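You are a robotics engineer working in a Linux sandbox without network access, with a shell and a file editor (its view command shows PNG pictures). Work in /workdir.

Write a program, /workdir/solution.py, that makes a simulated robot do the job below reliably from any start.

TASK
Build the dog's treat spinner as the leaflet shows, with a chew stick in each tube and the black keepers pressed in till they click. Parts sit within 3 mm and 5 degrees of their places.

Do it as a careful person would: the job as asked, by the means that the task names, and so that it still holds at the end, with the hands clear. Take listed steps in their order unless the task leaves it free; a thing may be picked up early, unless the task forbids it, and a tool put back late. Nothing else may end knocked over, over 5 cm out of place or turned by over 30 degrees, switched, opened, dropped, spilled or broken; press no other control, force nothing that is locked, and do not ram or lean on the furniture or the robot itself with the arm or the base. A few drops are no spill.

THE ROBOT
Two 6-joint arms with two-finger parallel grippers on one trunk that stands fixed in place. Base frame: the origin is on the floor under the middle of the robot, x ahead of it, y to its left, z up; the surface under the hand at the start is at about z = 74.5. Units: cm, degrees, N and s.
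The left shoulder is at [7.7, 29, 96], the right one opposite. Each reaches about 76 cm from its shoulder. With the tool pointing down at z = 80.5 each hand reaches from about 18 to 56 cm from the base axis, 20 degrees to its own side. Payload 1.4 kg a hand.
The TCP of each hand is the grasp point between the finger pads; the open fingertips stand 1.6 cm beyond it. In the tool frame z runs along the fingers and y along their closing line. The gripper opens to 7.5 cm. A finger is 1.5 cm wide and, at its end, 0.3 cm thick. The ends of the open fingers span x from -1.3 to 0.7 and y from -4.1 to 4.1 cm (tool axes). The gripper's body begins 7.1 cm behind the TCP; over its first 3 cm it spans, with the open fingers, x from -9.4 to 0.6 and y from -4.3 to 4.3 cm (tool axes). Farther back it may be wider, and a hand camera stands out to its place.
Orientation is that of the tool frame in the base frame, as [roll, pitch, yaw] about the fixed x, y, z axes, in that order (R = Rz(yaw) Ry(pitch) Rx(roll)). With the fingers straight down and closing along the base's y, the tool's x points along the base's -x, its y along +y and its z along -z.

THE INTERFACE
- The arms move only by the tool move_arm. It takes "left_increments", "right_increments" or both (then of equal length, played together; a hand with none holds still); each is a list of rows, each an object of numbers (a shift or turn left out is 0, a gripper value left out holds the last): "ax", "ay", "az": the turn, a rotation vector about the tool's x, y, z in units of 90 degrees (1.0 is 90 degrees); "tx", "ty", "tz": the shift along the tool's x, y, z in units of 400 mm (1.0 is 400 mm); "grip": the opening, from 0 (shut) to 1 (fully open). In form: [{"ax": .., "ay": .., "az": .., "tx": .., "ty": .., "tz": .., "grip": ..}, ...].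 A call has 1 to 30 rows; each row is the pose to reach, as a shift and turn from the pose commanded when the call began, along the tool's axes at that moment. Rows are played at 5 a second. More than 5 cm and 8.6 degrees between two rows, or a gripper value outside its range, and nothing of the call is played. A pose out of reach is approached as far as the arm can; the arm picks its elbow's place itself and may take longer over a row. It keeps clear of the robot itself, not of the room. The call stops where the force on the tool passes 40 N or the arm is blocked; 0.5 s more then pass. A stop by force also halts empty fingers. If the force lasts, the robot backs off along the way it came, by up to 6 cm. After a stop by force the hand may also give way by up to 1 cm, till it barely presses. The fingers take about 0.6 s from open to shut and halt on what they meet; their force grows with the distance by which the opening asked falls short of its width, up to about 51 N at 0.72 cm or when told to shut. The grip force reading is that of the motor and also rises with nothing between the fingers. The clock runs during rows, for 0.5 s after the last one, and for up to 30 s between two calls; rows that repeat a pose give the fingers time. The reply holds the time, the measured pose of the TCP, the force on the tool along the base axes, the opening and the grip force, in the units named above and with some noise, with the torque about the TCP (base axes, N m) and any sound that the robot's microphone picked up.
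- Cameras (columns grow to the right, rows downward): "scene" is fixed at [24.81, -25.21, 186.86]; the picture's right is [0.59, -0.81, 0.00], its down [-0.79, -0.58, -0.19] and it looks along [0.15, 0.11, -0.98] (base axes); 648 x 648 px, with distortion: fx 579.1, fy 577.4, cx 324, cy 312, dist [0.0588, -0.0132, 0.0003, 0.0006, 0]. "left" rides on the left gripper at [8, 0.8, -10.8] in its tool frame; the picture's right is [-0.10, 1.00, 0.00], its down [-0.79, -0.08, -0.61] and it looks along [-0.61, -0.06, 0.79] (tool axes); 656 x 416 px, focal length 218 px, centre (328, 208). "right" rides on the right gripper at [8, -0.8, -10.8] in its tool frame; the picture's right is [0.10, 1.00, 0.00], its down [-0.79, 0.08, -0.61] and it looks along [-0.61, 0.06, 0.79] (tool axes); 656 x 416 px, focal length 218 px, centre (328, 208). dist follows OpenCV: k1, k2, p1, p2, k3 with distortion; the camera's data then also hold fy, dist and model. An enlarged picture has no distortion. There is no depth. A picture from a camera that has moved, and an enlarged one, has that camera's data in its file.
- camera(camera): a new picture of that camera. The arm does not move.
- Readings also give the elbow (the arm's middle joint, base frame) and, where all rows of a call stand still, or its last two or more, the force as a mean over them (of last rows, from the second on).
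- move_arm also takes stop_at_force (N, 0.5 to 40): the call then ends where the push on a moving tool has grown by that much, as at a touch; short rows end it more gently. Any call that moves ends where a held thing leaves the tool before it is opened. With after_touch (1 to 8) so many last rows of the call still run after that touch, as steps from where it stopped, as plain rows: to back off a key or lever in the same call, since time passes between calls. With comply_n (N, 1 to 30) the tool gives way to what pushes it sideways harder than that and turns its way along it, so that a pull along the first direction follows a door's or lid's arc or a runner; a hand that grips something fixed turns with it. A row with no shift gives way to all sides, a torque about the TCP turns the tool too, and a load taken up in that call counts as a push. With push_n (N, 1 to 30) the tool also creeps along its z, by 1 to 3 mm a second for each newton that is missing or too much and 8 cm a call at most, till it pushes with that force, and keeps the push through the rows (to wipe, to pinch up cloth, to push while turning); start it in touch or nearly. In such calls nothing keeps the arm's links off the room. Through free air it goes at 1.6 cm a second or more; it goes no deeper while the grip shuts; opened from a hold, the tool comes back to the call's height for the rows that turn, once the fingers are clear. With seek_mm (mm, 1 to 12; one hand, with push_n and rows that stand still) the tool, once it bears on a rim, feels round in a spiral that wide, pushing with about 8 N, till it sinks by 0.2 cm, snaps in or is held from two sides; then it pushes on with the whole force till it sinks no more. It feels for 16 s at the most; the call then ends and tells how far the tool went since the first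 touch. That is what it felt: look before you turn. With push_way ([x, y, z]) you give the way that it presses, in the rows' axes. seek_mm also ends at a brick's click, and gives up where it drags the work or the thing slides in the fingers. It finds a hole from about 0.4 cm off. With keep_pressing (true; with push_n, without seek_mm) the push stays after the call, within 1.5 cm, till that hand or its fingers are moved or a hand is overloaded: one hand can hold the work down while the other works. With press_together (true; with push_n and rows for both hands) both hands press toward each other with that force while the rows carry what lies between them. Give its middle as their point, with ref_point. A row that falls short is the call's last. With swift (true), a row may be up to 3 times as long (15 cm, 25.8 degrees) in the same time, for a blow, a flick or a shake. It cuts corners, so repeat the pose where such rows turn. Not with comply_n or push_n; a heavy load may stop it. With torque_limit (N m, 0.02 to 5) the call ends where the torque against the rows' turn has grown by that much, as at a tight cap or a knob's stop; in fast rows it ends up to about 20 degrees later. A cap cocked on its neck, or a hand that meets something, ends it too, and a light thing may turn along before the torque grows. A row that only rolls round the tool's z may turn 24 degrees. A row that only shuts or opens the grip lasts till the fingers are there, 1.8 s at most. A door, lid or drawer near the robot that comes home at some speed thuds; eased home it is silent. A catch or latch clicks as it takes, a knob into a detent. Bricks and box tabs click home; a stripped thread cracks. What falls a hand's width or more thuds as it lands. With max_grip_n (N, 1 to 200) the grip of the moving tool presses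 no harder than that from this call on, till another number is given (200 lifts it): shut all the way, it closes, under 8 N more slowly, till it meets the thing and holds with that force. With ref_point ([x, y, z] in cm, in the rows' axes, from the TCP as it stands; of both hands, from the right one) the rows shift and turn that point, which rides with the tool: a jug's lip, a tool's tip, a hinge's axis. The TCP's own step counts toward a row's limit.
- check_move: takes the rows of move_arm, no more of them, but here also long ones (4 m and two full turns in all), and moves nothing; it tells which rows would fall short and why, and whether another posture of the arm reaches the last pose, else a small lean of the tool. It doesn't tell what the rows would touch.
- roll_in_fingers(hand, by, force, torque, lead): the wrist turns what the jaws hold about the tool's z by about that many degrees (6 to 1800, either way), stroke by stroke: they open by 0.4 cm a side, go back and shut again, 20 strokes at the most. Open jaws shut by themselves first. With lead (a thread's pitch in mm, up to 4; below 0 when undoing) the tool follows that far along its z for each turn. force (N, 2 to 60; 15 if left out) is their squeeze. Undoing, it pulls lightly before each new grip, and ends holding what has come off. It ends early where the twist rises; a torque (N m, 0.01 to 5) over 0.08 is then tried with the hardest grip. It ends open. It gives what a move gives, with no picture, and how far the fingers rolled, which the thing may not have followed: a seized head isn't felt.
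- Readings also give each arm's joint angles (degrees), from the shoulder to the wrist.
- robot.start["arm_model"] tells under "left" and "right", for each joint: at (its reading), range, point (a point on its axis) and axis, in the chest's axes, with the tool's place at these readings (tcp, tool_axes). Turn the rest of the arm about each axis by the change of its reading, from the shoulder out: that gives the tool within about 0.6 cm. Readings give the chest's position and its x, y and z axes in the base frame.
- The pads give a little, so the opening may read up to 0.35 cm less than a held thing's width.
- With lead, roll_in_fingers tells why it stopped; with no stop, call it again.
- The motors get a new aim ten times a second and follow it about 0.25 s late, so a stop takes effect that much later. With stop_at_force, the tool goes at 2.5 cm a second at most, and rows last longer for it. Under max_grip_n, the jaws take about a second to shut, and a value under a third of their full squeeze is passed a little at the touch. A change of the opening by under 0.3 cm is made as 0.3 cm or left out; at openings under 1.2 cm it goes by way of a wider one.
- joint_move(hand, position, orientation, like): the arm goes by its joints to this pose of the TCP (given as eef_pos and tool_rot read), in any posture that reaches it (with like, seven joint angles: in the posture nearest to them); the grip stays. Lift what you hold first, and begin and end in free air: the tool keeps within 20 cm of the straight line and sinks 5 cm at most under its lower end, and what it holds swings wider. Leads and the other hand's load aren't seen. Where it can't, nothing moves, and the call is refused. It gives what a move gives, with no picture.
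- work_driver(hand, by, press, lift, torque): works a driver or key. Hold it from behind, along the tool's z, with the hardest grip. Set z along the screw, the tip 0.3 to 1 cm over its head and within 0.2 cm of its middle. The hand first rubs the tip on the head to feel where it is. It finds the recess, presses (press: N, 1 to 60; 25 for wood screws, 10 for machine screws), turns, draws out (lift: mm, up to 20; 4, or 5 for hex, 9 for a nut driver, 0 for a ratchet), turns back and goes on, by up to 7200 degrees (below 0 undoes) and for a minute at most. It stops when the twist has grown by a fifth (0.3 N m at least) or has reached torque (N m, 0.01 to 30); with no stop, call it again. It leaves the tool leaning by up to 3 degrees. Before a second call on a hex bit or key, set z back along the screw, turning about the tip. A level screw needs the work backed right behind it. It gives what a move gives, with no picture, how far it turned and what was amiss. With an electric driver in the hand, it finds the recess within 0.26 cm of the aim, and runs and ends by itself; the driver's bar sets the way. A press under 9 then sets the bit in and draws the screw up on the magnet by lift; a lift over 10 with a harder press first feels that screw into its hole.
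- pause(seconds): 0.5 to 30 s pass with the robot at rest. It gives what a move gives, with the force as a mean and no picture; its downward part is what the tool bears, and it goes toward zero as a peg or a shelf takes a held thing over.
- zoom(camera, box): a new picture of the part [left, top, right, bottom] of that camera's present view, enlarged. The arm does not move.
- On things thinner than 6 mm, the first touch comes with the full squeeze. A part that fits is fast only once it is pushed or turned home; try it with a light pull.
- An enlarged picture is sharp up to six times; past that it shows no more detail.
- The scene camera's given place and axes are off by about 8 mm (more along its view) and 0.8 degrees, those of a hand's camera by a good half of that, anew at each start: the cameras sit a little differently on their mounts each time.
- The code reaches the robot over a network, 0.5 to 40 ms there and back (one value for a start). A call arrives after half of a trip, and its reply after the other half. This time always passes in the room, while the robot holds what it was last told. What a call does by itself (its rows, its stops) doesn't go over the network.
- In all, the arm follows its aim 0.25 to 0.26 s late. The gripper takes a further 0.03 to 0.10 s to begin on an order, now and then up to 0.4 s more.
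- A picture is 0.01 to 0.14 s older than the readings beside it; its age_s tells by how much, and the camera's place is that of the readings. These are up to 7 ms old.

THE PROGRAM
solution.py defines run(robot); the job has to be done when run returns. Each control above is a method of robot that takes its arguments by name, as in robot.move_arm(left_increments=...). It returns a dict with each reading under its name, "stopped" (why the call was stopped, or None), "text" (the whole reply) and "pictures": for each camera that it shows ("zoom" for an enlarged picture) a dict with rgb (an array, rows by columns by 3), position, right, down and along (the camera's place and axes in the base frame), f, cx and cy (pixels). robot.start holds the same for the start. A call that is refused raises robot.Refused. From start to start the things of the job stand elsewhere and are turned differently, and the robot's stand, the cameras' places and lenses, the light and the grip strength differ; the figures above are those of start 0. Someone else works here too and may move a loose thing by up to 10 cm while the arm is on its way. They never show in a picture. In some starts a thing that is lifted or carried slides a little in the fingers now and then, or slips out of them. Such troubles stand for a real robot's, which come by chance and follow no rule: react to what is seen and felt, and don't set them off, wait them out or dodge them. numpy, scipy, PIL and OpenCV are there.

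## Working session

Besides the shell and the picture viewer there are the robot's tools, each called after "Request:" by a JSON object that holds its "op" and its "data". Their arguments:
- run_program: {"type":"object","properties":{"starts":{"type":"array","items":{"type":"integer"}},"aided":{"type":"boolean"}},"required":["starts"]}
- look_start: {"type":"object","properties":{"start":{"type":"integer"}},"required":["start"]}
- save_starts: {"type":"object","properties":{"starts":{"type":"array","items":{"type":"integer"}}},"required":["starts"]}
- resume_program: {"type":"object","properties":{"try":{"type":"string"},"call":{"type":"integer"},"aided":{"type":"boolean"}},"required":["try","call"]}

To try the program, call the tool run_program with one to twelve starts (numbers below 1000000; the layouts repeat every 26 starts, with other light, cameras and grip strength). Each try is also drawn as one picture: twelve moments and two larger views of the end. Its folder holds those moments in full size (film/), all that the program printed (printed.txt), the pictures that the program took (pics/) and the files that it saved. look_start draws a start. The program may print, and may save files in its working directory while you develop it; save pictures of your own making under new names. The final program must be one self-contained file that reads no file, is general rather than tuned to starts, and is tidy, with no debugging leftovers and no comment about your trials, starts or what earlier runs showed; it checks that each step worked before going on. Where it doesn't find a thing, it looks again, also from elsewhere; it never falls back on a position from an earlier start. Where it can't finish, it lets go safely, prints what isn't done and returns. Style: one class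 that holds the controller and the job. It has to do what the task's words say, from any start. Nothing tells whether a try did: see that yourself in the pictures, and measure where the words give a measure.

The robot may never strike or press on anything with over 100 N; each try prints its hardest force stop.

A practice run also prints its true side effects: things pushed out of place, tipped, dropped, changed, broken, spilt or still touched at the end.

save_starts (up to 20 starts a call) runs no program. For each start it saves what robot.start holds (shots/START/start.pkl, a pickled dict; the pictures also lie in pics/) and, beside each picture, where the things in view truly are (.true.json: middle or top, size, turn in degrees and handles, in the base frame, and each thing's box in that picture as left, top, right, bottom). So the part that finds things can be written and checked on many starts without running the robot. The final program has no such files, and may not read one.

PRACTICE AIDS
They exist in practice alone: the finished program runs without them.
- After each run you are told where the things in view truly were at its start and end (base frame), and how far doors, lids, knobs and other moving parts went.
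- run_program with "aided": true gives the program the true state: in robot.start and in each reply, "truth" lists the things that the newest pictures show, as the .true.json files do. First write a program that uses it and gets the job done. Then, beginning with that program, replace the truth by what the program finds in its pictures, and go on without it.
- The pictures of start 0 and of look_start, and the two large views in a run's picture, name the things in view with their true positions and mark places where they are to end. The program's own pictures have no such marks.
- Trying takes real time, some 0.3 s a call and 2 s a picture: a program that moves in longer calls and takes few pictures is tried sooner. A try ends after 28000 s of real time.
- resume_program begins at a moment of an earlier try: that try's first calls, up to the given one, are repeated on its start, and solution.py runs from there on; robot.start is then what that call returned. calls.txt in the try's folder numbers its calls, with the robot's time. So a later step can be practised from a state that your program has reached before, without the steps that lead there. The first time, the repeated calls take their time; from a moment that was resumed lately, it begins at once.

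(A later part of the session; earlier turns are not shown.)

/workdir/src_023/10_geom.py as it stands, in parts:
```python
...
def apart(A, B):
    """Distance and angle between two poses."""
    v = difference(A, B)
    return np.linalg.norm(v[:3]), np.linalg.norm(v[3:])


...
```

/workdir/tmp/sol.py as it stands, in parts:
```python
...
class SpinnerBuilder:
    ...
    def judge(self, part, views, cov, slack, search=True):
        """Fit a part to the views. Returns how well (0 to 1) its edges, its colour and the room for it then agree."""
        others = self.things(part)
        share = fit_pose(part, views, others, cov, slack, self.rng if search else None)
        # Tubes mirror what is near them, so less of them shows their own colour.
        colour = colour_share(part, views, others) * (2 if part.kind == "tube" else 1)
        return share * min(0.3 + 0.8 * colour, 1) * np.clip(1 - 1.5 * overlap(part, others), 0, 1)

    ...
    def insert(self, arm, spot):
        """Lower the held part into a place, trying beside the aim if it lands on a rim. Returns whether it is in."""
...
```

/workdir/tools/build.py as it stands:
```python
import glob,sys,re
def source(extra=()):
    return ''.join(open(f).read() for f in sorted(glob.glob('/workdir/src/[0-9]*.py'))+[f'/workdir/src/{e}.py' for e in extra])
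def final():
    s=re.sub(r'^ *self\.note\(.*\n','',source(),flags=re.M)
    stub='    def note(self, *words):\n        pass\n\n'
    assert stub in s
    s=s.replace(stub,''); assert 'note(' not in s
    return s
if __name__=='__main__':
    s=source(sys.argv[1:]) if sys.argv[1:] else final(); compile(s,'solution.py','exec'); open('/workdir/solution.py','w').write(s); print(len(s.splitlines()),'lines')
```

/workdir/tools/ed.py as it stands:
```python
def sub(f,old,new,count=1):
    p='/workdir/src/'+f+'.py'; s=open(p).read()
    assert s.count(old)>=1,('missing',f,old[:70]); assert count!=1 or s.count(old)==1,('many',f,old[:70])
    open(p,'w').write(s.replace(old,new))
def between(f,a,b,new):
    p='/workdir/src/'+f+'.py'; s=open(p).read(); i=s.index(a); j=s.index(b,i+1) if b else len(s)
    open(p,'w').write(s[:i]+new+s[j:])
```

```bash
cd /workdir && cat src/60_find.py src/80_act.py
```

```text
    # ------------------------------------------------------------ finding parts

    def judge(self, part, views, cov, slack, search=True):
        """Fit a part to the views. Returns how well (0 to 1) its edges, its colour and the room for it then agree."""
        others = self.things(part)
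        share = fit_pose(part, views, others, cov, slack, self.rng if search else None)
        # Tubes mirror what is near them, so less of them shows their own colour.
        colour = colour_share(part, views, others) * (2 if part.kind == "tube" else 1)
        return share * min(0.3 + 0.8 * colour, 1) * np.clip(1 - 1.5 * overlap(part, others), 0, 1)

    def best_alike(self, part, views):
        """Try the poses that look much like the part's present one, and keep the best. Returns how well it fits."""
        fits = []
        for T in part.T @ np.array([np.eye(4), *look_alikes(part.kind)]):
            part.T = T
            fits.append((self.judge(part, views, spread(0.3, 8), 0.4, False), part.T))
        part.T = max(fits, key=lambda fit: fit[0])[1]
        return self.judge(part, views, spread(0.3, 5), 0.2, False)

    def check_axis(self, part, views):
        """Spin a tube about its axis, or slide a stick along it, if it then clearly fits better."""
        start = best = part.T
        cov = spread((0.1, 0.1, 0.2), (1, 1, 8), start[:3, :3])
        least = max(self.judge(part, views, cov, 0.3, False) + 0.08, 0.7)
        for move in axial_moves(part.kind):
            part.T = start @ move
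            merit = self.judge(part, views, cov, 0.3, False)
            if merit > least:
                best, least = part.T, merit
        part.T = best

    def missing(self):
        """Kinds and colours of the parts whose places are not known."""
        wanted = collections.Counter((kind, colour) for kind in KIT for colour in KIT[kind])
        return wanted - collections.Counter((part.kind, part.colour) for part in self.parts)

    def spot_parts(self, views, low, high, floor):
        """Add the missing parts that the views show between the corners low and high (x, y), a little over floor."""
        low, high = np.r_[np.subtract(low, 7), floor], np.r_[np.add(high, 7), floor + 17.6]
        wanted = list(self.missing())
        layers = evidence(views, low, high, [colour for _, colour in wanted], self.things())
        for (kind, colour), layer in zip(wanted, layers[EDGE_BINS:]):
            doubtful = []
            tried = [seat.T for seat, _ in self.free_seats(kind) if seat.cost]
            for T in itertools.chain(tried, likely_poses(kind, layers[:EDGE_BINS], layer, low)):
                sunk = max(TABLE_TOP - 0.3 - apply(T, SHAPES[kind].corners)[:, 2].min(), 0)
                part = Record(kind=kind, colour=colour, shape=SHAPES[kind], T=shift(sunk * Z) @ T,
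                              seat=None, done=False, checked=False, failed=[])
                if T[0, 3] < TABLE_FRONT - 2 or overlap(part, self.parts) > 0.3:
                    continue
                part.merit = self.judge(part, nearest_views(views, T), spread(0.4, (9, 9, 5)), 0.5)
                if part.merit > 0.35:
                    part.merit = self.best_alike(part, nearest_views(views, T))
                self.note(kind, colour, T[:3, 3].round(1), round(part.merit, 2), part.T[:3, 3].round(2), part.T[2, :3].round(2))
                (self.parts if part.merit > 0.72 else doubtful).append(part)
                if len(doubtful) > 12 or not self.missing()[kind, colour]:
                    break
            for part in sorted(doubtful, key=lambda part: -part.merit)[:6]:
                if self.missing()[kind, colour] and part.merit > 0.3:
                    part.merit = self.judge(part, nearest_views(views, part.T), spread(0.2, 4), 0.3)
                    afloat = overlap(part, self.things()) < -0.9
                    if part.merit > 0.5 and not afloat and part.T[0, 3] < LEAFLET_FRONT - 4.5:
                        self.parts.append(part)

    def track(self, part, views):
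        """Follow a part in new views. Returns whether it is still about where it was."""
        start = part.T
        for cov, slack, search in ((spread((0.2, 0.2, 0.1), (1, 1, 3)), 0.25, False), (spread(0.7, 10), 0.7, True)):
            part.T = start
            merit = self.judge(part, views, cov, slack, search)
            self.note("track", part.kind, round(merit, 2), difference(part.T, start) * [1, 1, 1, 57, 57, 57])
            if merit > 0.55:
                if not part.seat:
                    self.check_axis(part, views)
                return True
        part.T = start
        return False

    def lose(self, part):
        print(f"The {part.kind} is not where it was.")
        self.parts = [other for other in self.parts if other is not part]
        self.doubted.append(part.T[:3, 3])
        if part.seat:
            part.seat.part = None

    def take_stock(self, views, low, high):
        """Find anew the loose parts between the corners low and high (x, y), in the views that could be located."""
        def beyond(part):
            return np.abs(part.T[:2, 3].clip(low, high) - part.T[:2, 3]).max()

        views = [view for view in views if any(view.fit)]
        if not views:
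            return
        for part in [part for part in self.parts if not (part.seat or beyond(part))]:
            if not self.track(part, nearest_views(views, part.T)):
                self.lose(part)
            elif part.failed:
                self.best_alike(part, nearest_views(views, part.T))
        if self.missing():
            self.spot_parts(views, low, high, TABLE_TOP - 0.8)
        tops = [part.T[:2, 3] for part in self.parts if part.seat and beyond(part) < 4]
        if self.missing() and tops:
            self.spot_parts(views, np.min(tops, 0) - 4, np.max(tops, 0) + 4, 11.2)
        if not self.missing():
            self.doubted.clear()

    def search_around(self, middle):
        """Look from three sides at the place where a part was last seen."""
        views = [self.look_from(np.r_[middle[:2], 1], offset, 15) for offset in ((-9, 0, 36), (4, 9, 36), (4, -9, 36))]
        self.take_stock(views, middle[:2] - 13, middle[:2] + 13)

    def survey(self):
        """Locate the board and the arms, and look at the whole length of the table, each time along another line."""
        x, views = self.SURVEY_LINES[self.surveys], []
        self.surveys += 1
        for arm in self.arms:
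            self.rest(arm)
        self.find_board()
        for arm in self.arms:
            for k in range(5 * self.calibrate(arm)):
                views.append(self.look_from(np.array([x, 12 * k * SIDE[arm.name], 1]), (6 * (-1) ** k, 0, 38), 15, arm))
        self.take_stock(views, (x - 17, -60), (x + 22, 58))

    def note(self, *words):
        pass

    # ------------------------------------------------------------ handling parts

    @staticmethod
    def around(part):
        return apply(part.T, box(*(np.abs(part.shape.corners).max(0) + 1.5)))

    def see_hold(self, arm, *focuses, enough=0.65):
        """See how the held part sits in the fingers, searching till it fits well enough. Returns whether it shows."""
        part = arm.held
        view = self.look(arm, self.around(part), *focuses)
        T, hold, least = self.tool(arm), arm.hold, 0.4
        if part.kind == "stick" and abs(unit((view.T - part.T)[:3, 3]) @ part.T[:3, 2]) > 0.95:
            enough = 0  # Seen end on, its rough outline would fit almost any tilt.
        narrow, wide = ((0.15, 0.05, 0.15), (1, 3, 1), None), ((0.8, 0.1, 0.8), (3, 15, 3), self.rng)
        for shifts, turns, rng in (narrow, wide, wide, wide):
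            part.T = T @ hold
            share = fit_pose(part, [view], self.things(), spread(shifts, turns, T[:3, :3]), 2 * shifts[0], rng)
            self.note("hold", np.array(view.fit), round(share, 2), difference(inverse(T) @ part.T, hold) * [1, 1, 1, 57, 57, 57])
            merit = share - 0.15 * min(np.dot(apart(part.T, T @ hold), (1, 3)), 1)
            if merit > least:
                arm.hold, least = inverse(T) @ part.T, merit + 0.01
            if share > (0.9 if rng else enough):
                break
        part.T = T @ arm.hold
        self.check_axis(part, [view])
        arm.hold = inverse(T) @ part.T
        return least > 0.4

    def roomy_opening(self, T, width, part):
        """How far the fingers may open around a part at the tool pose T."""
        obstacles = self.obstacles(part)
        for gap in (1.0, 0.7, 0.45):
            balls = hand_balls(round(float(width), 1), gap + 0.15)
            if clearance(apply(T[None], balls[:, :3]), balls[:, 3], obstacles).min() > 0:
                return width + 2 * gap
        return width + 2 * FINGER_GAP

    def pick(self, plan):
        """Grasp the plan's part and lift it, if it is still where it was and comes to sit well in the fingers."""
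        arm, part, planned = plan.arm, plan.part, plan.part.T @ plan.grasp
        self.note('PLAN', part.kind, arm.name, round(plan.cost, 1), plan.width, part.T[:3, 3], 'z', planned[:3, 2], 'x', planned[:3, 0], apply(plan.grasp, [PAD_POINT]))
        above = shift(3.5 * unit(Z - planned[2, 1] * planned[:3, 1]))
        part.failed.append((arm, planned))
        self.travel(arm, self.joints_for(arm, above @ planned)[0], min(plan.width + 2, FULL_OPENING))
        if not self.track(part, [self.look(arm, self.around(part))]):
            return self.lose(part)
        T = part.T @ plan.grasp
        if np.dot(apart(T, planned), (1, 5)) > 1.2:
            return
        self.slide(arm, above @ T, opening=self.roomy_opening(T, plan.width, part))
        self.slide(arm, T, stop_at_force=25)
        self.grip(arm, 0, max_grip_n=self.GRIP_FORCE[part.kind])
        if abs(arm.opening + 0.15 - plan.width) < 0.45:
            arm.held, arm.hold, arm.plan, arm.origin = part, inverse(plan.grasp), plan, T
            self.slide(arm, above @ T)
            if self.see_hold(arm):
                part.failed.pop()
                return
            self.slide(arm, T, in_touch=True)
        self.doubted.append(part.T[:3, 3])
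        self.let_go(arm, part, plan.width)

    def let_go(self, arm, part, width=0.0):
        """Open the fingers, lift them off a part and see where it has come to rest."""
        arm.held = None
        self.grip(arm, self.roomy_opening(self.tool(arm), max(width, arm.opening + 0.1), part))
        self.rise(arm, 3.5)
        if not part.seat and not self.track(part, [self.look(arm, self.around(part))]):
            self.lose(part)

    def has_clicked(self, arm):
        """Whether the held part is a keeper that has snapped into its post, and so must not be pulled."""
        return arm.held.kind == "keeper" and self.clicks > arm.plan.clicks and apart(arm.held.T, arm.plan.seat.T)[0] < 2

    def put_back(self, arm):
        arm.held.failed.append((arm, arm.origin))
        self.travel(arm, self.joints_for(arm, shift(3.5 * Z) @ arm.origin)[0])
        self.slide(arm, shift(0.2 * Z) @ arm.origin, 0.5, in_touch=True)
        self.let_go(arm, arm.held)

    def put(self, arm):
        """Bring the held part to the best of its plan's places, or else back, and let go there."""
        part, spot = arm.held, arm.plan.seat
        if not self.has_clicked(arm):
            spot, arm.hold = self.choose_place(arm)
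            if spot is None:
                return self.put_back(arm)
            self.note("put", spot.seat, spot.T[:3, 3], spot.T[:3, 2], "tool z", (spot.T @ inverse(arm.hold))[:3, 2])
            spot.cost += 7
            if not self.insert(arm, spot):
                return self.rise(arm, max(0.5, spot.way[2] - (part.T - spot.T)[2, 3]))
        loose = spot.pressed and not (self.has_clicked(arm) or self.press(arm, arm.hold[:3, 3]))
        if loose:
            part.failed.append((arm, self.tool(arm)))
        elif spot.seat:
            part.seat, spot.part = spot, part
        self.let_go(arm, part)
        if loose and not self.doubted:
            self.press_top(part, spot)

    def insert(self, arm, spot):
        """Lower the held part into a place, trying beside the aim if it lands on a rim. Returns whether it is in."""
        def tool_at(offset):
            return shift(offset) @ spot.T @ inverse(arm.hold)

        self.travel(arm, self.joints_for(arm, tool_at(spot.way))[0])
        self.see_hold(arm)
        if self.joints_for(arm, tool_at([spot.way * Z, spot.proud * Z]))[1].min() < -1:
            return False
        if spot.way[0]:
            self.slide(arm, tool_at(spot.way * Z))
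        part, ready = arm.held, (max(spot.entry, spot.proud) + 0.5) * Z
        mouth = [mouth_of(spot, part.kind) + box(2.2, 1.5, 1.5)] * (spot.entry > 1)
        # The camera judges distance less well than direction, so most tries lie along its line of sight.
        along = unit((spot.T - self.camera(arm))[:3, 3] * (1, 1, 0))
        tries = ((0, 0), (-1, 0), (1, 0), (0, 0), (0, 1), (0, -1), (-1.8, 0), (1.8, 0),
                 (-1, 1), (1, -1), (-1, -1), (1, 1))
        for k, (a, b) in enumerate(tries):
            aside = 0.2 * (a * along + b * np.cross(Z, along)) * (1, not spot.pressed, 0)
            self.slide(arm, tool_at(aside + ready), 0.5)
            self.see_hold(arm, *mouth, enough=0.65 if k < 2 else 0.95)
            self.slide(arm, tool_at(aside + ready - 0.2 * Z))
            if self.sink(arm, spot, lambda offset: tool_at(aside + offset)):
                if not spot.entry:
                    return True
                self.see_hold(arm, *mouth, enough=0 if part.kind == "stick" else 0.65)
                if spot.seat and part.kind in ("keeper", "stick"):
                    self.centre(arm, spot)
                self.note("in", difference(part.T, shift(spot.proud * Z) @ spot.T) * [1, 1, 1, 57, 57, 57])
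                if within(part.T, shift(spot.proud * Z) @ spot.T, SNUG[part.kind]):
                    return True
            if self.has_clicked(arm) or not spot.entry or arm.misses > 3:
                break
            self.rise(arm, spot.entry + 1.2 - (part.T - spot.T)[2, 3])
        return self.has_clicked(arm)

    def sink(self, arm, spot, tool_at):
        """Go down step by step, wiggling where something resists. Returns whether the part got all the way down."""
        foot = apply(arm.hold, [FOOT[arm.held.kind] * Z * bool(spot.entry)])[0]
        wiggle = rot(2, np.arange(12) * 60 * DEG) @ X * np.r_[[0.25] * 11, 0][:, None]

        def reach(offsets, newtons):
            self.bear(arm, tool_at(offsets), foot, -newtons * Z)
            self.note("sink", np.reshape(offsets, (-1, 3))[-1, 2].round(2), newtons, apply(self.tool(arm) - tool_at(0 * Z), [foot])[0], arm.force)
            return apply(self.tool(arm) - tool_at(0 * Z), [foot])[0, 2]

        first, last = max(spot.entry - 0.45, spot.proud), spot.proud - 0.15 * (not spot.proud)
        for aim in np.linspace(first, last, min(int((first - last) / 0.45) + 2, 7) if spot.entry else 1):
            height = reach(aim * Z, 0)
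            wanted, before = max(aim, spot.proud + 0.1) + 0.33, np.inf
            while wanted < height < before - 0.15:
                reach(wiggle + height * Z, 4)
                before, height = height, reach(aim * Z, 0)
            if height > wanted:
                break
        if height > aim + 0.15:
            self.unsettle(0.1)
            reach((height - 0.05) * Z, 0)
        return height < spot.proud + SNUG[arm.held.kind][2]

    def centre(self, arm, seat):
        """Nudge the held part to the middle of its seat: a keeper along its slot, a stick both ways in its tube."""
        axes, point, gain, step = seat.T[:3, :2], FOOT["stick"] * Z, 0.7, 0.3
        if seat.pressed:
            axes, point, gain, step = seat.T[:3, 1:2], 0 * Z, 1.0, 0.15
        for _ in range(4):
            miss = apply(arm.held.T - seat.T, [point])[0] @ axes
            self.note("centre", miss)
            if np.abs(miss).max() < 0.06 or self.has_clicked(arm):
                break
            self.slide(arm, shift(-axes @ np.clip(gain * miss, -step, step)) @ self.aim(arm), in_touch=True)
            self.see_hold(arm, enough=0.65 * seat.pressed)

    def press(self, arm, point):
        """Bear down ever harder at a point of the tool's frame, while it stays put. Returns whether it clicks."""
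        start, clicks, moved = self.tool(arm), self.clicks, -0.2 * Z
        for newtons in (0, *range(2, self.press_limit + 1, 3)):
            if self.clicks > clicks or np.linalg.norm(arm.force) > 33 or np.linalg.norm(moved) > 0.6 + 0.06 * newtons:
                break
            self.bear(arm, shift(moved * Z) @ start, point, -newtons * Z)
            moved = apply(self.tool(arm) - start, [point])[0]
            self.note("press", newtons, moved, arm.force, self.clicks)
        self.bear(arm, shift(-0.15 * Z) @ start, point, 0 * Z)
        self.press_limit = max(newtons + 3, 20) if self.clicks > clicks else min(self.press_limit + 2, 38)
        self.unsettle(0.1)
        return self.clicks > clicks

    def press_top(self, part, seat):
        """Press a keeper that sits loose in its post home with the shut fingertips."""
        def tool_at(height):
            return pose(R, seat.T[:3, 3] + (KEEPER_TOP + height) * Z - R @ tip)

        choice = within(part.T, seat.T, (0.6, 0.25, 0.5, 6, 6, 6)) and self.plan_top_press(seat)
        if not choice:
            return
        arm, R, tip = choice
        self.note("TOP", arm.name, R[:, 2], R[:, 0])
        self.travel(arm, self.joints_for(arm, tool_at(2.2))[0], 0)
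        for height in (0.8, 0.15):
            self.look(arm, self.around(part))
            self.slide(arm, tool_at(height), 0.5, in_touch=height < 0.5)
        if self.press(arm, tip):
            part.seat, seat.part = seat, part
        self.rise(arm, 2)

    def push(self, part):
        """Push a part that no grasp can reach to a better place, with the shut fingertips."""
        choice = self.plan_push(part)
        if choice is None:
            return
        arm, T, way, after = choice
        self.note("DRAG", part.kind, arm.name, part.T[:3, 3], way, T[:3, 2], apply(T, [FINGERTIP]))
        self.travel(arm, self.joints_for(arm, shift(3 * Z) @ T)[0], 0)
        self.slide(arm, T, 0.5, stop_at_force=15)
        self.slide(arm, shift(way) @ T, 0.5, stop_at_force=15)
        self.slide(arm, shift(way - 0.4 * unit(way)) @ T)
        self.rise(arm, 3)
        part.T, part.failed = after, []
```

```bash
cd /workdir && cat src/90_job.py src/50_see.py
```

```text
    # ------------------------------------------------------------ the job

    def inspect(self, part):
        """Look at a built part, if need be from several sides. If it is off and bears nothing, it is done anew."""
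        seat = part.seat
        for offset in ((-15, 0, 17), (-8, 8, 22), (-8, -8, 22)):
            view = self.look_from(seat.T[:3, 3], offset, 7)
            part.done = self.track(part, [view]) and within(part.T, seat.T, IN_PLACE[part.kind])
            self.note("INSPECT", part.kind, part.done, np.array(view.fit), difference(part.T, seat.T) * [1, 1, 1, 57, 57, 57])
            if part.done:
                break
        part.checked, part.T = True, seat.T
        upon = {"post": "tube", "tube": "keeper", "keeper": "keeper"}.get(part.kind)
        bears = any(other.part and apart(other.T, seat.T)[0] < 6 for other in self.seats.get(upon, ()))
        if not (part.done or bears):
            self.lose(part)
        elif part.kind == "stick":
            self.balance(self.moving, part)

    def balance(self, arm, stick):
        """Watch the tube around a stick swing. If it swings far, the stick is off centre and is set in anew."""
        seat, angles = stick.seat, []
        hanger = min(self.seats["tube"], key=lambda other: apart(other.T, seat.T)[0])
        swing = 6 * DEG * np.r_[-FOOT["tube"] * hanger.T[:3, 0], hanger.T[:3, 1]]
        cov = spread(0.07, 0.5) + np.outer(swing, swing)
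        for _ in range(4):
            view = self.look(arm, self.around(stick))
            tube = Record(shape=SHAPES["tube"], T=hanger.T)
            share = fit_pose(tube, [view], self.things(hanger.part), cov, 0.4, self.rng)
            self.note("swing", round(share, 2), difference(tube.T, hanger.T) * [1, 1, 1, 57, 57, 57])
            if share > 0.55:
                angles.append(difference(tube.T, hanger.T)[3:] @ hanger.T[:3, 1] / DEG)
        widest = np.abs(angles).max(initial=0)
        stick.done = widest < 5
        if widest > SWING_LIMIT and seat.resets < 2:
            seat.resets += 1
            seat.on_base = shift(-0.04 * np.mean(angles) * X) @ seat.on_base
            stick.seat, stick.checked, seat.part = None, False, None
            if self.track(stick, [view]) and (plan := self.plan(stick, seat)):
                self.pick(plan)

    def free_seats(self, kind):
        """The empty seats of a kind, with their colours, in order towards the side where such parts lie."""
        order = 1 if kind in ("tube", "stick") else -1
        return [(seat, colour) for seat, colour in zip(self.seats[kind], KIT[kind]) if not seat.part][::order]

    def make_room(self, part, seat):
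        """Set aside what keeps a part from being grasped or built in, or else push the part clear."""
        for other in self.in_the_way(part, shift(-3 * Z) @ seat.T, 3) + self.in_the_way(part, part.T, 2):
            plan = self.plan(other, seat, np.array([part.T[:3, 3], seat.T[:3, 3]]))
            if plan:
                return self.pick(plan)
        part = (self.in_the_way(part, seat.T, 0.2) + [part])[0]
        self.doubted.append(part.T[:3, 3])
        self.push(part)

    def fetch(self, kind):
        """Pick up the part of a kind that is easiest to build in next."""
        pairs = []
        for seat, colour in self.free_seats(kind):
            loose = [part for part in self.parts if (part.kind, part.colour) == (kind, colour) and not part.seat]
            for part in loose:
                if not seat.pressed and any(within(T, seat.T, IN_PLACE[kind]) for T in part.T @ like_turns(kind)):
                    part.seat, seat.part = seat, part
                    return None
            plans = [plan for part in loose if (plan := self.plan(part, seat))]
            if plans:
                return self.pick(min(plans, key=lambda plan: plan.cost))
            pairs += [(part, seat) for part in loose]
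        self.stalls += 1
        part, seat = pairs[self.stalls // 3 % len(pairs)]
        if self.stalls % 3 == 1:
            self.doubted += [part.T[:3, 3]] + [other.T[:3, 3] for other in self.in_the_way(part, seat.T, 0.2)]
        else:
            self.make_room(part, seat)

    def step(self):
        """Do the next thing that the job needs. Returns False once nothing more can be done."""
        holder = next((arm for arm in self.arms if arm.held), None)
        unchecked = next((part for part in self.parts if part.seat and not part.checked), None)
        kind = next((kind for kind in KIT if self.free_seats(kind)), None)
        at_hand = any(part.kind == kind and not part.seat for part in self.parts)
        astray = any(arm.misses > 3 for arm in self.arms)
        if not (astray or self.missing()):
            self.surveys = 0
        if holder:
            self.put(holder)
        elif astray and self.surveys == len(self.SURVEY_LINES):
            return False
        elif astray:
            self.survey()
        elif self.doubted:
            self.search_around(self.doubted.pop())
        elif unchecked:
            self.inspect(unchecked)
        elif self.missing() and self.surveys < (2 if at_hand else len(self.SURVEY_LINES)):
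            self.survey()
        elif at_hand and self.stalls < 30:
            self.fetch(kind)
        else:
            return False
        return True

    def recover(self):
        """After a stop, see whether the hand still holds its part, and get it out of touch."""
        arm = self.moving
        self.read(self.robot.pause(seconds=1))
        self.unsettle(0.3)
        if arm.held and self.has_clicked(arm):
            self.slide(arm, shift(0.2 * Z) @ self.tool(arm), in_touch=True)
            return
        if arm.held and arm.opening < EMPTY_OPENING:
            self.lose(arm.held)
            arm.held = None
        elif not arm.held and arm.opening > EMPTY_OPENING:
            self.grip(arm, arm.opening + 0.6)
        self.rise(arm, 3)

    def work(self, step, most):
        """Repeat a step till it has nothing left to do, going on after stops."""
        stopped = False
        for _ in range(most):
            try:
                if stopped:
                    stopped = False
                    self.recover()
                if not step():
                    return
            except (InterruptedError, np.linalg.LinAlgError, self.robot.Refused) as trouble:
                print("Stopped:", trouble)
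                stopped = True

    def clear_hands(self):
        """Put down what a hand still holds and take both out of the way. Returns whether more is left to do."""
        for arm in self.arms:
            if arm.held and self.has_clicked(arm):
                self.put(arm)
            elif arm.held:
                self.put_back(arm)
        for arm in self.arms:
            self.rest(arm)
        return False

    def build(self):
        """Do the whole job, look at the sticks and their tubes once more, and clear the hands."""
        self.work(self.step, 300)
        for part in self.parts:
            part.checked &= part.kind != "stick"
        self.work(self.step, 40)
        self.work(self.clear_hands, 5)
        undone = [f"{kind} {k + 1}" for kind in KIT for k, seat in enumerate(self.seats[kind])
                  if not (seat.part and seat.part.done)]
        print("Not in place, counting from the left: " + ", ".join(undone) if undone else "The spinner is built.")


def run(robot):
    SpinnerBuilder(robot).build()
    # ------------------------------------------------------------ seeing

    def enlarged(self, camera, local=None):
        """An enlarged picture around points given in the camera's frame, or else of its whole view."""
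        lens = self.robot.start["pictures"][camera]
        size = np.array(lens["rgb"].shape[1::-1])
        middle = half = size / 2
        if local is not None:
            uv = (local[:, :2] / np.maximum(local[:, 2:], 1) * lens["f"] + (lens["cx"], lens["cy"])).clip(0, size)
            half = size / 2 * np.clip((np.ptp(uv, axis=0) / size).max(), 0.2, 0.5)
            middle = ((uv.min(0) + uv.max(0)) / 2).clip(half, size - half)
        corners = [round(float(v)) for v in (*(middle - half), *(middle + half))]
        return self.robot.zoom(camera=camera, box=corners)["pictures"]["zoom"]

    def hand_view(self, arm, *focuses):
        """A wide picture from a hand's camera and one for each set of points, with the hand itself masked."""
        picture = self.enlarged(arm.name)
        arm.reading = camera_pose(picture) @ inverse(arm.mount)
        arm.q = solve_arm(arm.name, arm.reading)[0]
        blinds = [apply(inverse(self.mount(arm)), piece) for piece in hand_pieces(arm.opening)]
        view = make_view(self.camera(arm), picture, blinds)
        view.tiles += [make_tile(self.enlarged(arm.name, apply(inverse(view.T), points)), view) for points in focuses]
        return view

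    def learn(self, model, view, marks, screens, least=0.5):
        """Fit a view, whose pose is model(state), to things of known pose (marks), and tell the filter if it fits."""
        def expected():
            return [s for thing in marks for s in sightings(thing, [view], screens)]

        here = model(self.state)
        H = np.array([difference(model(self.state + step), here) for step in 1e-4 * np.eye(len(self.state))]).T / 1e-4
        doubt = H @ self.cov @ H.T
        gain = self.cov @ H.T @ np.linalg.inv(doubt)
        slack = max(0.3, 0.7 * np.sqrt(np.trace(doubt[:3, :3])))
        best = None
        for tries in (0, 500, 500, 1500):
            state, view.T = self.state, here
            for again in (False, True):
                seen, eye, v = expected(), view.T[:3, 3], np.zeros(6)
                if tries and not again:
                    v = search_motion(seen, eye, doubt, slack, self.rng, tries, 8, 100)
                v, left = refine_motion(seen, eye, doubt, v, 0.2 if again else max(0.3, slack / 3))
                state = state - gain @ v
                view.T = model(state)
            share = edge_share(expected())
            if share > least:
                best, least = (state, self.cov - gain @ (doubt - left) @ gain.T), share
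            if least > (0.8 if tries or slack < 0.4 else 1):
                break
        if best:
            self.state, self.cov = best[0], (best[1] + best[1].T) / 2
        view.T = model(self.state)
        return least if best else 0.0

    def look(self, arm, *focuses):
        """A view from a hand's camera, which is located by the board and the base."""
        view = self.hand_view(arm, *focuses)
        by_board = self.learn(functools.partial(self.camera, arm), view, [self.board], self.things())
        view.fit = by_board, self.see_base(arm, view, by_board > 0.7)
        arm.misses = 0 if any(view.fit) else arm.misses + 1
        if arm.held:
            arm.held.T = self.tool(arm) @ arm.hold
        mat = colours_at(MAT_POINTS, view, self.things())
        if by_board and len(mat) > 150 and view.T[2, 3] > 25:
            arm.mat = np.median(mat, 0)
        view.mat = arm.mat
        return view

    def see_base(self, arm, view, far):
        """Follow the loose base and all that is built on it: near its last place, then, if allowed, far from it."""
        def model(state):
            return self.base.T @ inverse(self.base_pose(state)) @ self.camera(arm, state)

        share, state, cov = 0.0, self.state, self.cov
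        marks = [self.base] + [part for part in self.parts if part.kind == "post" and part.done]
        seen = [s for thing in marks for s in sightings(thing, [view], self.things())]
        shown = sum(len(s.points) for s in seen)
        moves = level_motions(seen, self.base.T[:3, 3], 12, 48) if far and shown > 150 else []
        for k, move in enumerate(itertools.chain([np.zeros(6)] * 2 * (shown > 60), moves)):
            self.state, self.cov = state.copy(), cov.copy()
            self.state[4:7] += move[[0, 1, 5]]
            self.unsettle(min(k, 1))
            share = self.learn(model, view, marks, self.things(), 0.65 if k < 2 else 0.78)
            if share:
                break
        else:
            self.state, self.cov = state, cov
        view.T, self.base.T = self.camera(arm), self.base_pose(self.state)
        for seat in itertools.chain(*self.seats.values()):
            T = self.base.T @ seat.on_base
            seat.T, seat.way = T, T[:3, :3] @ seat.T[:3, :3].T @ seat.way
            if seat.part:
                seat.part.T = seat.T
        return share

    def see_fingertips(self, arm):
        """Learn from the open fingertips' outline how the camera sits on the hand."""
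        tips = Record(shape=fingertip_shape(), T=np.eye(4))
        picture = self.enlarged(arm.name, apply(inverse(self.mount(arm)), 1.3 * tips.shape.corners))
        view = make_view(self.mount(arm), picture)
        return self.learn(lambda state: self.mount(arm, state), view, [tips], [])

    def viewpoint(self, arm, target, eye):
        """Joint readings, clear of everything, that put the camera near eye with target in view past the fingers."""
        obstacles, best = self.obstacles(arm.held), arm.q
        for scatter in (70, 30, 14, 7, 3):
            q = best + scatter * DEG * self.rng.normal(size=(6000, 6))
            q = np.vstack([best, q[joint_margin(q) > 4]])
            C = self.tool(arm, q) @ self.mount(arm)
            sight = unit(apply(inverse(C), [target])[:, 0])
            cost = (np.linalg.norm(C[:, :3, 3] - eye, axis=1) / 5 + 0.5 * np.linalg.norm(q - arm.q, axis=1)
                    + (sight[:, 0] / 0.45) ** 2 + ((np.arctan2(-sight[:, 1], sight[:, 2]) / DEG - 24) / 6) ** 2)
            top = np.argsort(cost)[:30]
            best = q[top[np.argmin(cost[top] - 20 * self.room_along(arm, q[top], obstacles, FULL_OPENING, 4.0))]]
        return best

    def look_from(self, target, offset, radius, arm=None):
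        """Look at the region within radius of target from about target + offset, by default with the nearer arm."""
        eye = np.add(target, offset)
        arm = arm or self.arms[int(apply(inverse(self.stand()), [eye])[0, 1] < 0)]
        self.travel(arm, self.viewpoint(arm, target, eye), None if arm.held else FULL_OPENING)
        return self.look(arm, target + box(radius, radius, min(radius, 3)))

    def find_board(self):
        """Search the table for the work board, with the scene camera or else with either hand's."""
        for arm in [None] + self.arms:
            if arm:
                self.travel(arm, self.viewpoint(arm, np.zeros(3), np.array([-15, 8 * SIDE[arm.name], 45])))
                view, doubt = self.hand_view(arm), spread(1.0, 2.5)
            else:
                picture = self.enlarged("scene")
                view, doubt = make_view(self.stand() @ camera_pose(picture), picture), spread(1.2, 0.8)
            seen, fits = sightings(self.board, [view], []) + sightings(self.base, [view], []), []
            for move in level_motions(seen, np.zeros(3), 22.5, 20):
                guess = Record(shape=self.board.shape, T=twist(move, np.zeros(3)))
                fits.append((fit_pose(guess, [view], [], doubt, 1.2, self.rng), inverse(self.stand()) @ guess.T))
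            share, T = max(fits, key=lambda fit: fit[0])
            if share > 0.45:
                self.forget(0, np.array([1.5, 1.5, 0.5, 1.5 * DEG]))
                self.state[:4] = *T[:2, 3], TABLE_HEIGHT - TABLE_TOP, np.arctan2(T[1, 0], T[0, 0])
                return

    def calibrate(self, arm):
        """Learn an arm's errors anew by looking at the board from above. Returns whether that has worked."""
        self.forget(arm.first, self.JOINT_ERRORS)
        arm.misses = np.inf
        for y in (16, 30, 4):
            target = np.array([-4, y * SIDE[arm.name], 1])
            self.travel(arm, self.viewpoint(arm, target, target + (-6, 0, 38)), FULL_OPENING)
            self.see_fingertips(arm)
            view = self.hand_view(arm, target + box(15, 15, 3))
            for marks in ([self.board, self.base], [self.board]):
                if self.learn(functools.partial(self.camera, arm), view, marks, self.things(), 0.7):
                    arm.misses = 0
                    return True
        return False
```

```bash
cd /workdir && python3 - <<'E'
import sys; sys.path.insert(0,'tools')
from ed import *
sub('60_find','''            merit = self.judge(part, views, cov, 0.3, False)
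            if merit > least:''','''            merit = self.judge(part, views, cov, 0.3, False) - 0.06 * apart(part.T, start)[1] ** 2
            if merit > least:''')
E
grep -n "def apart" -A6 src/10_geom.py; python3 tools/build.py dev; ls runs | tail -22; time python3 tmp/spin2.py tube $(ls runs | grep -E '^02[456]_')
```

```text
74:def apart(A, B):
75-    """Distance and angle between two poses."""
76-    v = difference(A, B)
77-    return np.linalg.norm(v[:3]), np.linalg.norm(v[3:])
78-
79-
80-def spread(shifts, turns, R=np.eye(3)):
2033 lines
022_start18
022_start20
023_start22
023_start23
023_start25
023_start28
023_start47
024_start105
024_start106
024_start107
024_start108
024_start109
025_start104
025_start110
025_start111
025_start112
025_start113
026_start114
026_start115
026_start116
026_start117
026_start123
024_start105   of 31
024_start106   of 25
024_start107   of 20
024_start108   of 15
024_start109   of 20
025_start104 
   248 red free 0.72 [-0.02 -0.01 -0.01 -0.27  0.34 10.3 ] 0.83 [ -5.97 -47.35   1.24]  of 21
025_start110   of 20
025_start111   of 15
025_start112   of 20
025_start113   of 16
026_start114 
   266 yellow free 0.66 [ -0.02  -0.01   0.     0.01  -0.03 -41.23] 0.85 [-14.85  -8.21   4.68]  of 25
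026_start115   of 25
026_start116   of 16
026_start117   of 15
026_start123   of 21
real	1m44.739s
user	1m44.414s
sys	0m0.896s
```

Request:
{"op": "run_program", "data": {"starts": [116,118,119,120,121]}}

```text
start 116: the program ran to its end; ended at 909 s after 774 calls; force stops 0; side effects: none; picture: runs/027_start116/film.png
truly, at the start (base frame, cm): forked post middle [39.2, 25.1, 77.3], turned 14.0 degrees; forked post middle [51.8, 27.5, 76.2], turned 77.0 degrees; forked post middle [34.4, 10.3, 76.2], turned -16.0 degrees; forked post middle [35.3, -1.2, 76.2], turned 0.0 degrees; treat tube middle [45.8, -32.6, 80.0], turned 23.0 degrees; chew stick middle [38.2, -23.5, 80.1], turned -90.0 degrees; treat tube middle [49.9, -23.7, 80.0], turned -27.0 degrees; chew stick middle [38.2, -30.5, 80.1], turned -90.0 degrees; treat tube middle [56.3, -42.1, 80.0], turned -106.0 degrees; chew stick middle [38.2, -37.5, 80.1], turned -90.0 degrees; axle keeper middle [34.2, 31.8, 76.2], turned 146.0 degrees; axle keeper middle [51.9, 36.5, 76.2], turned 7.0 degrees; axle keeper middle [53.2, 14.5, 76.2], turned -62.0 degrees; axle keeper middle [34.9, -14.1, 76.2], turned -167.0 degrees; tea towel middle [25.0, 75.2, 88.2], its own corners [[8.3, 86.5, 88.0], [8.5, 86.1, 88.2], [9.2, 86.2, 88.3], [9.6, 86.2, 88.6]], 27% lying open; ironing board middle [15.0, 75.0, 43.9], turned 0.0 degrees
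truly, at the end (base frame, cm): forked post middle [50.7, -11.8, 82.1], turned -90.0 degrees; forked post middle [50.7, 6.8, 82.1], turned -90.0 degrees; forked post middle [50.7, 0.6, 82.1], turned -90.0 degrees; forked post middle [50.7, -5.6, 82.1], turned -90.0 degrees; treat tube middle [50.8, 3.7, 84.6], turned 90.0 degrees; chew stick middle [50.8, -8.7, 86.1], turned 1.0 degrees; treat tube middle [50.7, -2.4, 84.6], turned 90.0 degrees; chew stick middle [50.9, -2.5, 86.1], turned -119.0 degrees; treat tube middle [50.7, -8.8, 84.6], turned -90.0 degrees; chew stick middle [50.7, 3.6, 86.1], turned -92.0 degrees; axle keeper middle [50.7, -11.8, 88.5], turned -91.0 degrees; axle keeper middle [50.7, 6.8, 88.5], turned 90.0 degrees; axle keeper middle [50.7, 0.6, 88.5], turned 90.0 degrees; axle keeper middle [50.7, -5.6, 88.5], turned 90.0 degrees; tea towel middle [25.0, 75.2, 88.2], its own corners [[8.3, 86.5, 88.0], [8.5, 86.1, 88.2], [9.2, 86.2, 88.3], [9.6, 86.2, 88.6]], 27% lying open

start 118: the program ran to its end; ended at 990 s after 888 calls; force stops 0; side effects: none; picture: runs/027_start118/film.png
truly, at the start (base frame, cm): forked post middle [52.9, 17.2, 76.2], turned 98.0 degrees; forked post middle [45.4, 4.9, 78.4], turned 93.0 degrees; forked post middle [46.9, 40.5, 75.4], turned -104.0 degrees; forked post middle [35.3, -3.4, 76.2], turned 21.0 degrees; treat tube middle [37.4, -55.1, 76.4], turned -3.0 degrees; chew stick middle [38.2, -28.5, 80.1], turned -90.0 degrees; treat tube middle [55.9, -31.4, 80.0], turned 76.0 degrees; chew stick middle [38.2, -35.5, 80.1], turned -90.0 degrees; treat tube middle [56.0, -47.9, 80.0], turned 130.0 degrees; chew stick middle [38.2, -42.5, 80.1], turned -90.0 degrees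; axle keeper middle [34.2, 32.8, 76.2], turned 139.0 degrees; axle keeper middle [40.9, 5.9, 76.2], turned -15.0 degrees; axle keeper middle [51.0, 27.5, 76.2], turned 91.0 degrees; axle keeper middle [56.4, 32.2, 76.2], turned 79.0 degrees; tea towel middle [25.0, 70.2, 88.2], its own corners [[8.3, 81.5, 88.0], [8.5, 81.1, 88.2], [9.2, 81.2, 88.3], [9.6, 81.2, 88.6]], 27% lying open; spinner base middle [50.7, -7.5, 76.4], turned -90.0 degrees
truly, at the end (base frame, cm): forked post middle [50.7, -10.6, 82.1], turned -90.0 degrees; forked post middle [50.7, -4.4, 82.1], turned 90.0 degrees; forked post middle [50.7, 1.8, 82.1], turned 90.0 degrees; forked post middle [50.7, -16.8, 82.1], turned 90.0 degrees; treat tube middle [50.7, -1.3, 84.6], turned 90.0 degrees; chew stick middle [50.9, -1.3, 86.1], turned -105.0 degrees; treat tube middle [50.7, -7.6, 84.6], turned 90.0 degrees; chew stick middle [50.8, -7.4, 86.1], turned -14.0 degrees; treat tube middle [50.7, -13.7, 84.6], turned -90.0 degrees; chew stick middle [50.8, -13.8, 86.1], turned -47.0 degrees; axle keeper middle [50.7, -10.6, 88.5], turned 90.0 degrees; axle keeper middle [50.7, -16.8, 88.5], turned -90.0 degrees; axle keeper middle [50.7, 1.8, 88.5], turned 90.0 degrees; axle keeper middle [50.7, -4.4, 88.5], turned 90.0 degrees; tea towel middle [25.0, 70.2, 88.2], its own corners [[8.3, 81.5, 88.0], [8.5, 81.1, 88.2], [9.2, 81.2, 88.3], [9.6, 81.2, 88.6]], 27% lying open; ironing board middle [15.0, 70.0, 43.9], turned 0.0 degrees

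start 119: the program ran to its end; ended at 1947 s after 1400 calls; force stops 0; side effects: none; picture: runs/027_start119/film.png
truly, at the start (base frame, cm): forked post middle [34.8, 9.3, 76.2], turned -31.0 degrees; forked post middle [53.3, 23.4, 76.2], turned -65.0 degrees; forked post middle [34.7, 19.1, 81.5], turned -74.0 degrees; forked post middle [51.5, 7.3, 78.0], turned -90.0 degrees; treat tube middle [51.3, -36.1, 80.0], turned -160.0 degrees; chew stick middle [38.2, -28.5, 80.1], turned -90.0 degrees; treat tube middle [53.8, -28.3, 80.0], turned 89.0 degrees; chew stick middle [38.2, -35.5, 80.1], turned -90.0 degrees; treat tube middle [42.7, -55.7, 76.4], turned -163.0 degrees; chew stick middle [38.2, -42.5, 80.1], turned -90.0 degrees; axle keeper middle [33.9, 27.5, 76.2], turned 172.0 degrees; axle keeper middle [42.2, 20.5, 76.2], turned -21.0 degrees; axle keeper middle [34.3, -8.2, 76.2], turned -136.0 degrees; axle keeper middle [38.9, 0.7, 76.2], turned 93.0 degrees; spinner work board middle [50.7, -7.5, 75.9], turned -90.0 degrees; spinner base middle [50.7, -7.5, 76.4], turned -90.0 degrees
truly, at the end (base frame, cm): forked post middle [50.6, 1.8, 82.1], turned -90.0 degrees; forked post middle [50.6, -4.4, 82.1], turned -90.0 degrees; forked post middle [50.6, -10.6, 82.1], turned -89.0 degrees; forked post middle [50.7, -16.8, 82.1], turned 89.0 degrees; treat tube middle [50.4, -1.3, 84.7], turned -91.0 degrees; chew stick middle [50.6, -7.6, 86.1], turned -24.0 degrees; treat tube middle [50.6, -7.5, 84.6], turned 91.0 degrees; chew stick middle [50.9, -1.4, 86.1], turned -89.0 degrees; treat tube middle [50.7, -13.7, 84.6], turned 91.0 degrees; chew stick middle [53.9, -3.6, 78.5], turned 35.0 degrees;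 axle keeper middle [50.6, 1.8, 88.5], turned 90.0 degrees; axle keeper middle [50.6, -4.4, 88.5], turned 89.0 degrees; axle keeper middle [50.6, -10.6, 88.5], turned 91.0 degrees; axle keeper middle [50.7, -16.8, 88.5], turned -91.0 degrees; spinner base middle [50.6, -7.5, 76.4], turned -90.0 degrees; spinner work board middle [50.7, -7.5, 75.9], turned -90.0 degrees

start 120: the program ran to its end; ended at 1038 s after 864 calls; force stops 0; side effects: none; picture: runs/027_start120/film.png
truly, at the start (base frame, cm): forked post middle [54.7, 37.0, 76.2], turned -74.0 degrees; forked post middle [36.0, 43.1, 75.7], turned 49.0 degrees; forked post middle [52.6, 24.5, 76.2], turned -84.0 degrees; forked post middle [42.5, 42.9, 76.2], turned 46.0 degrees; treat tube middle [48.8, -51.5, 76.4], turned 179.0 degrees; chew stick middle [38.2, -23.5, 80.1], turned -90.0 degrees; treat tube middle [49.1, -24.3, 80.0], turned -138.0 degrees; chew stick middle [38.2, -30.5, 80.1], turned -90.0 degrees; treat tube middle [55.2, -32.1, 80.0], turned 91.0 degrees; chew stick middle [38.2, -37.5, 80.1], turned -90.0 degrees; axle keeper middle [38.3, 6.9, 76.2], turned -92.0 degrees; axle keeper middle [33.0, 39.6, 75.4], turned 147.0 degrees; axle keeper middle [37.1, 13.8, 76.2], turned -106.0 degrees; axle keeper middle [55.2, 15.1, 76.2], turned -114.0 degrees; spinner work board middle [50.7, -2.5, 75.9], turned -90.0 degrees; spinner base middle [50.7, -2.5, 76.4], turned -90.0 degrees
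truly, at the end (base frame, cm): forked post middle [50.7, -11.8, 82.1], turned 90.0 degrees; forked post middle [50.7, 0.6, 82.1], turned 90.0 degrees; forked post middle [50.7, -5.6, 82.1], turned -90.0 degrees; forked post middle [50.7, 6.8, 82.1], turned 90.0 degrees; treat tube middle [50.7, 3.7, 84.6], turned -90.0 degrees; chew stick middle [50.7, 3.8, 86.1], turned -90.0 degrees; treat tube middle [50.7, -2.4, 84.6], turned -90.0 degrees; chew stick middle [50.8, -8.7, 86.1], turned -104.0 degrees; treat tube middle [50.7, -8.7, 84.6], turned 91.0 degrees; chew stick middle [50.6, -2.6, 86.1], turned -89.0 degrees; axle keeper middle [50.7, -11.8, 88.5], turned -90.0 degrees; axle keeper middle [50.7, -5.6, 88.5], turned 90.0 degrees; axle keeper middle [50.7, 0.6, 88.5], turned 90.0 degrees; axle keeper middle [50.7, 6.8, 88.5], turned 90.0 degrees; tea towel middle [25.0, 75.2, 88.2], its own corners [[8.3, 86.5, 88.0], [8.5, 86.1, 88.2], [9.2, 86.2, 88.3], [9.6, 86.2, 88.6]], 27% lying open; ironing board middle [15.0, 75.0, 43.9], turned 0.0 degrees

start 121: the program ran to its end; ended at 931 s after 819 calls; force stops 0; side effects: none; picture: runs/027_start121/film.png
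truly, at the start (base frame, cm): forked post middle [43.2, 23.6, 81.5], turned -8.0 degrees; forked post middle [34.7, 15.4, 76.9], turned 180.0 degrees; forked post middle [54.5, 31.1, 76.2], turned -69.0 degrees; forked post middle [56.4, 24.4, 81.5], turned -76.0 degrees; treat tube middle [41.5, -47.6, 80.0], turned 20.0 degrees; chew stick middle [38.2, -28.5, 80.1], turned -90.0 degrees; treat tube middle [34.6, -21.5, 80.0], turned -173.0 degrees; chew stick middle [38.2, -35.5, 80.1], turned -90.0 degrees; treat tube middle [52.3, -41.0, 80.0], turned -83.0 degrees; chew stick middle [38.2, -42.5, 80.1], turned -90.0 degrees; axle keeper middle [53.8, 13.3, 76.2], turned 83.0 degrees; axle keeper middle [43.2, 34.3, 76.0], turned 90.0 degrees; axle keeper middle [32.4, 8.1, 75.9], turned 180.0 degrees; axle keeper middle [38.3, -5.2, 76.2], turned 18.0 degrees; tea towel middle [25.0, 70.2, 88.2], its own corners [[8.3, 81.5, 88.0], [8.5, 81.1, 88.2], [9.2, 81.2, 88.3], [9.6, 81.2, 88.6]], 27% lying open; ironing board middle [15.0, 70.0, 43.9], turned 0.0 degrees
truly, at the end (base frame, cm): forked post middle [50.7, -16.8, 82.1], turned 90.0 degrees; forked post middle [50.7, 1.8, 82.1], turned 91.0 degrees; forked post middle [50.7, -4.4, 82.1], turned -90.0 degrees; forked post middle [50.7, -10.6, 82.1], turned -90.0 degrees; treat tube middle [50.8, -1.3, 84.6], turned 90.0 degrees; chew stick middle [50.7, -7.6, 86.1], turned 0.0 degrees; treat tube middle [50.8, -7.5, 84.6], turned -90.0 degrees; chew stick middle [50.8, -13.6, 86.1], turned -74.0 degrees; treat tube middle [50.7, -13.7, 84.6], turned 90.0 degrees; chew stick middle [50.7, -1.4, 86.1], turned -76.0 degrees; axle keeper middle [50.7, 1.8, 88.5], turned 91.0 degrees; axle keeper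 middle [50.7, -10.6, 88.5], turned 90.0 degrees; axle keeper middle [50.7, -4.4, 88.5], turned 90.0 degrees; axle keeper middle [50.7, -16.8, 88.5], turned -90.0 degrees; tea towel middle [25.0, 70.2, 88.2], its own corners [[8.3, 81.5, 88.0], [8.5, 81.1, 88.2], [9.2, 81.2, 88.3], [9.6, 81.2, 88.6]], 27% lying open; ironing board middle [15.0, 70.0, 43.9], turned 0.0 degrees
```

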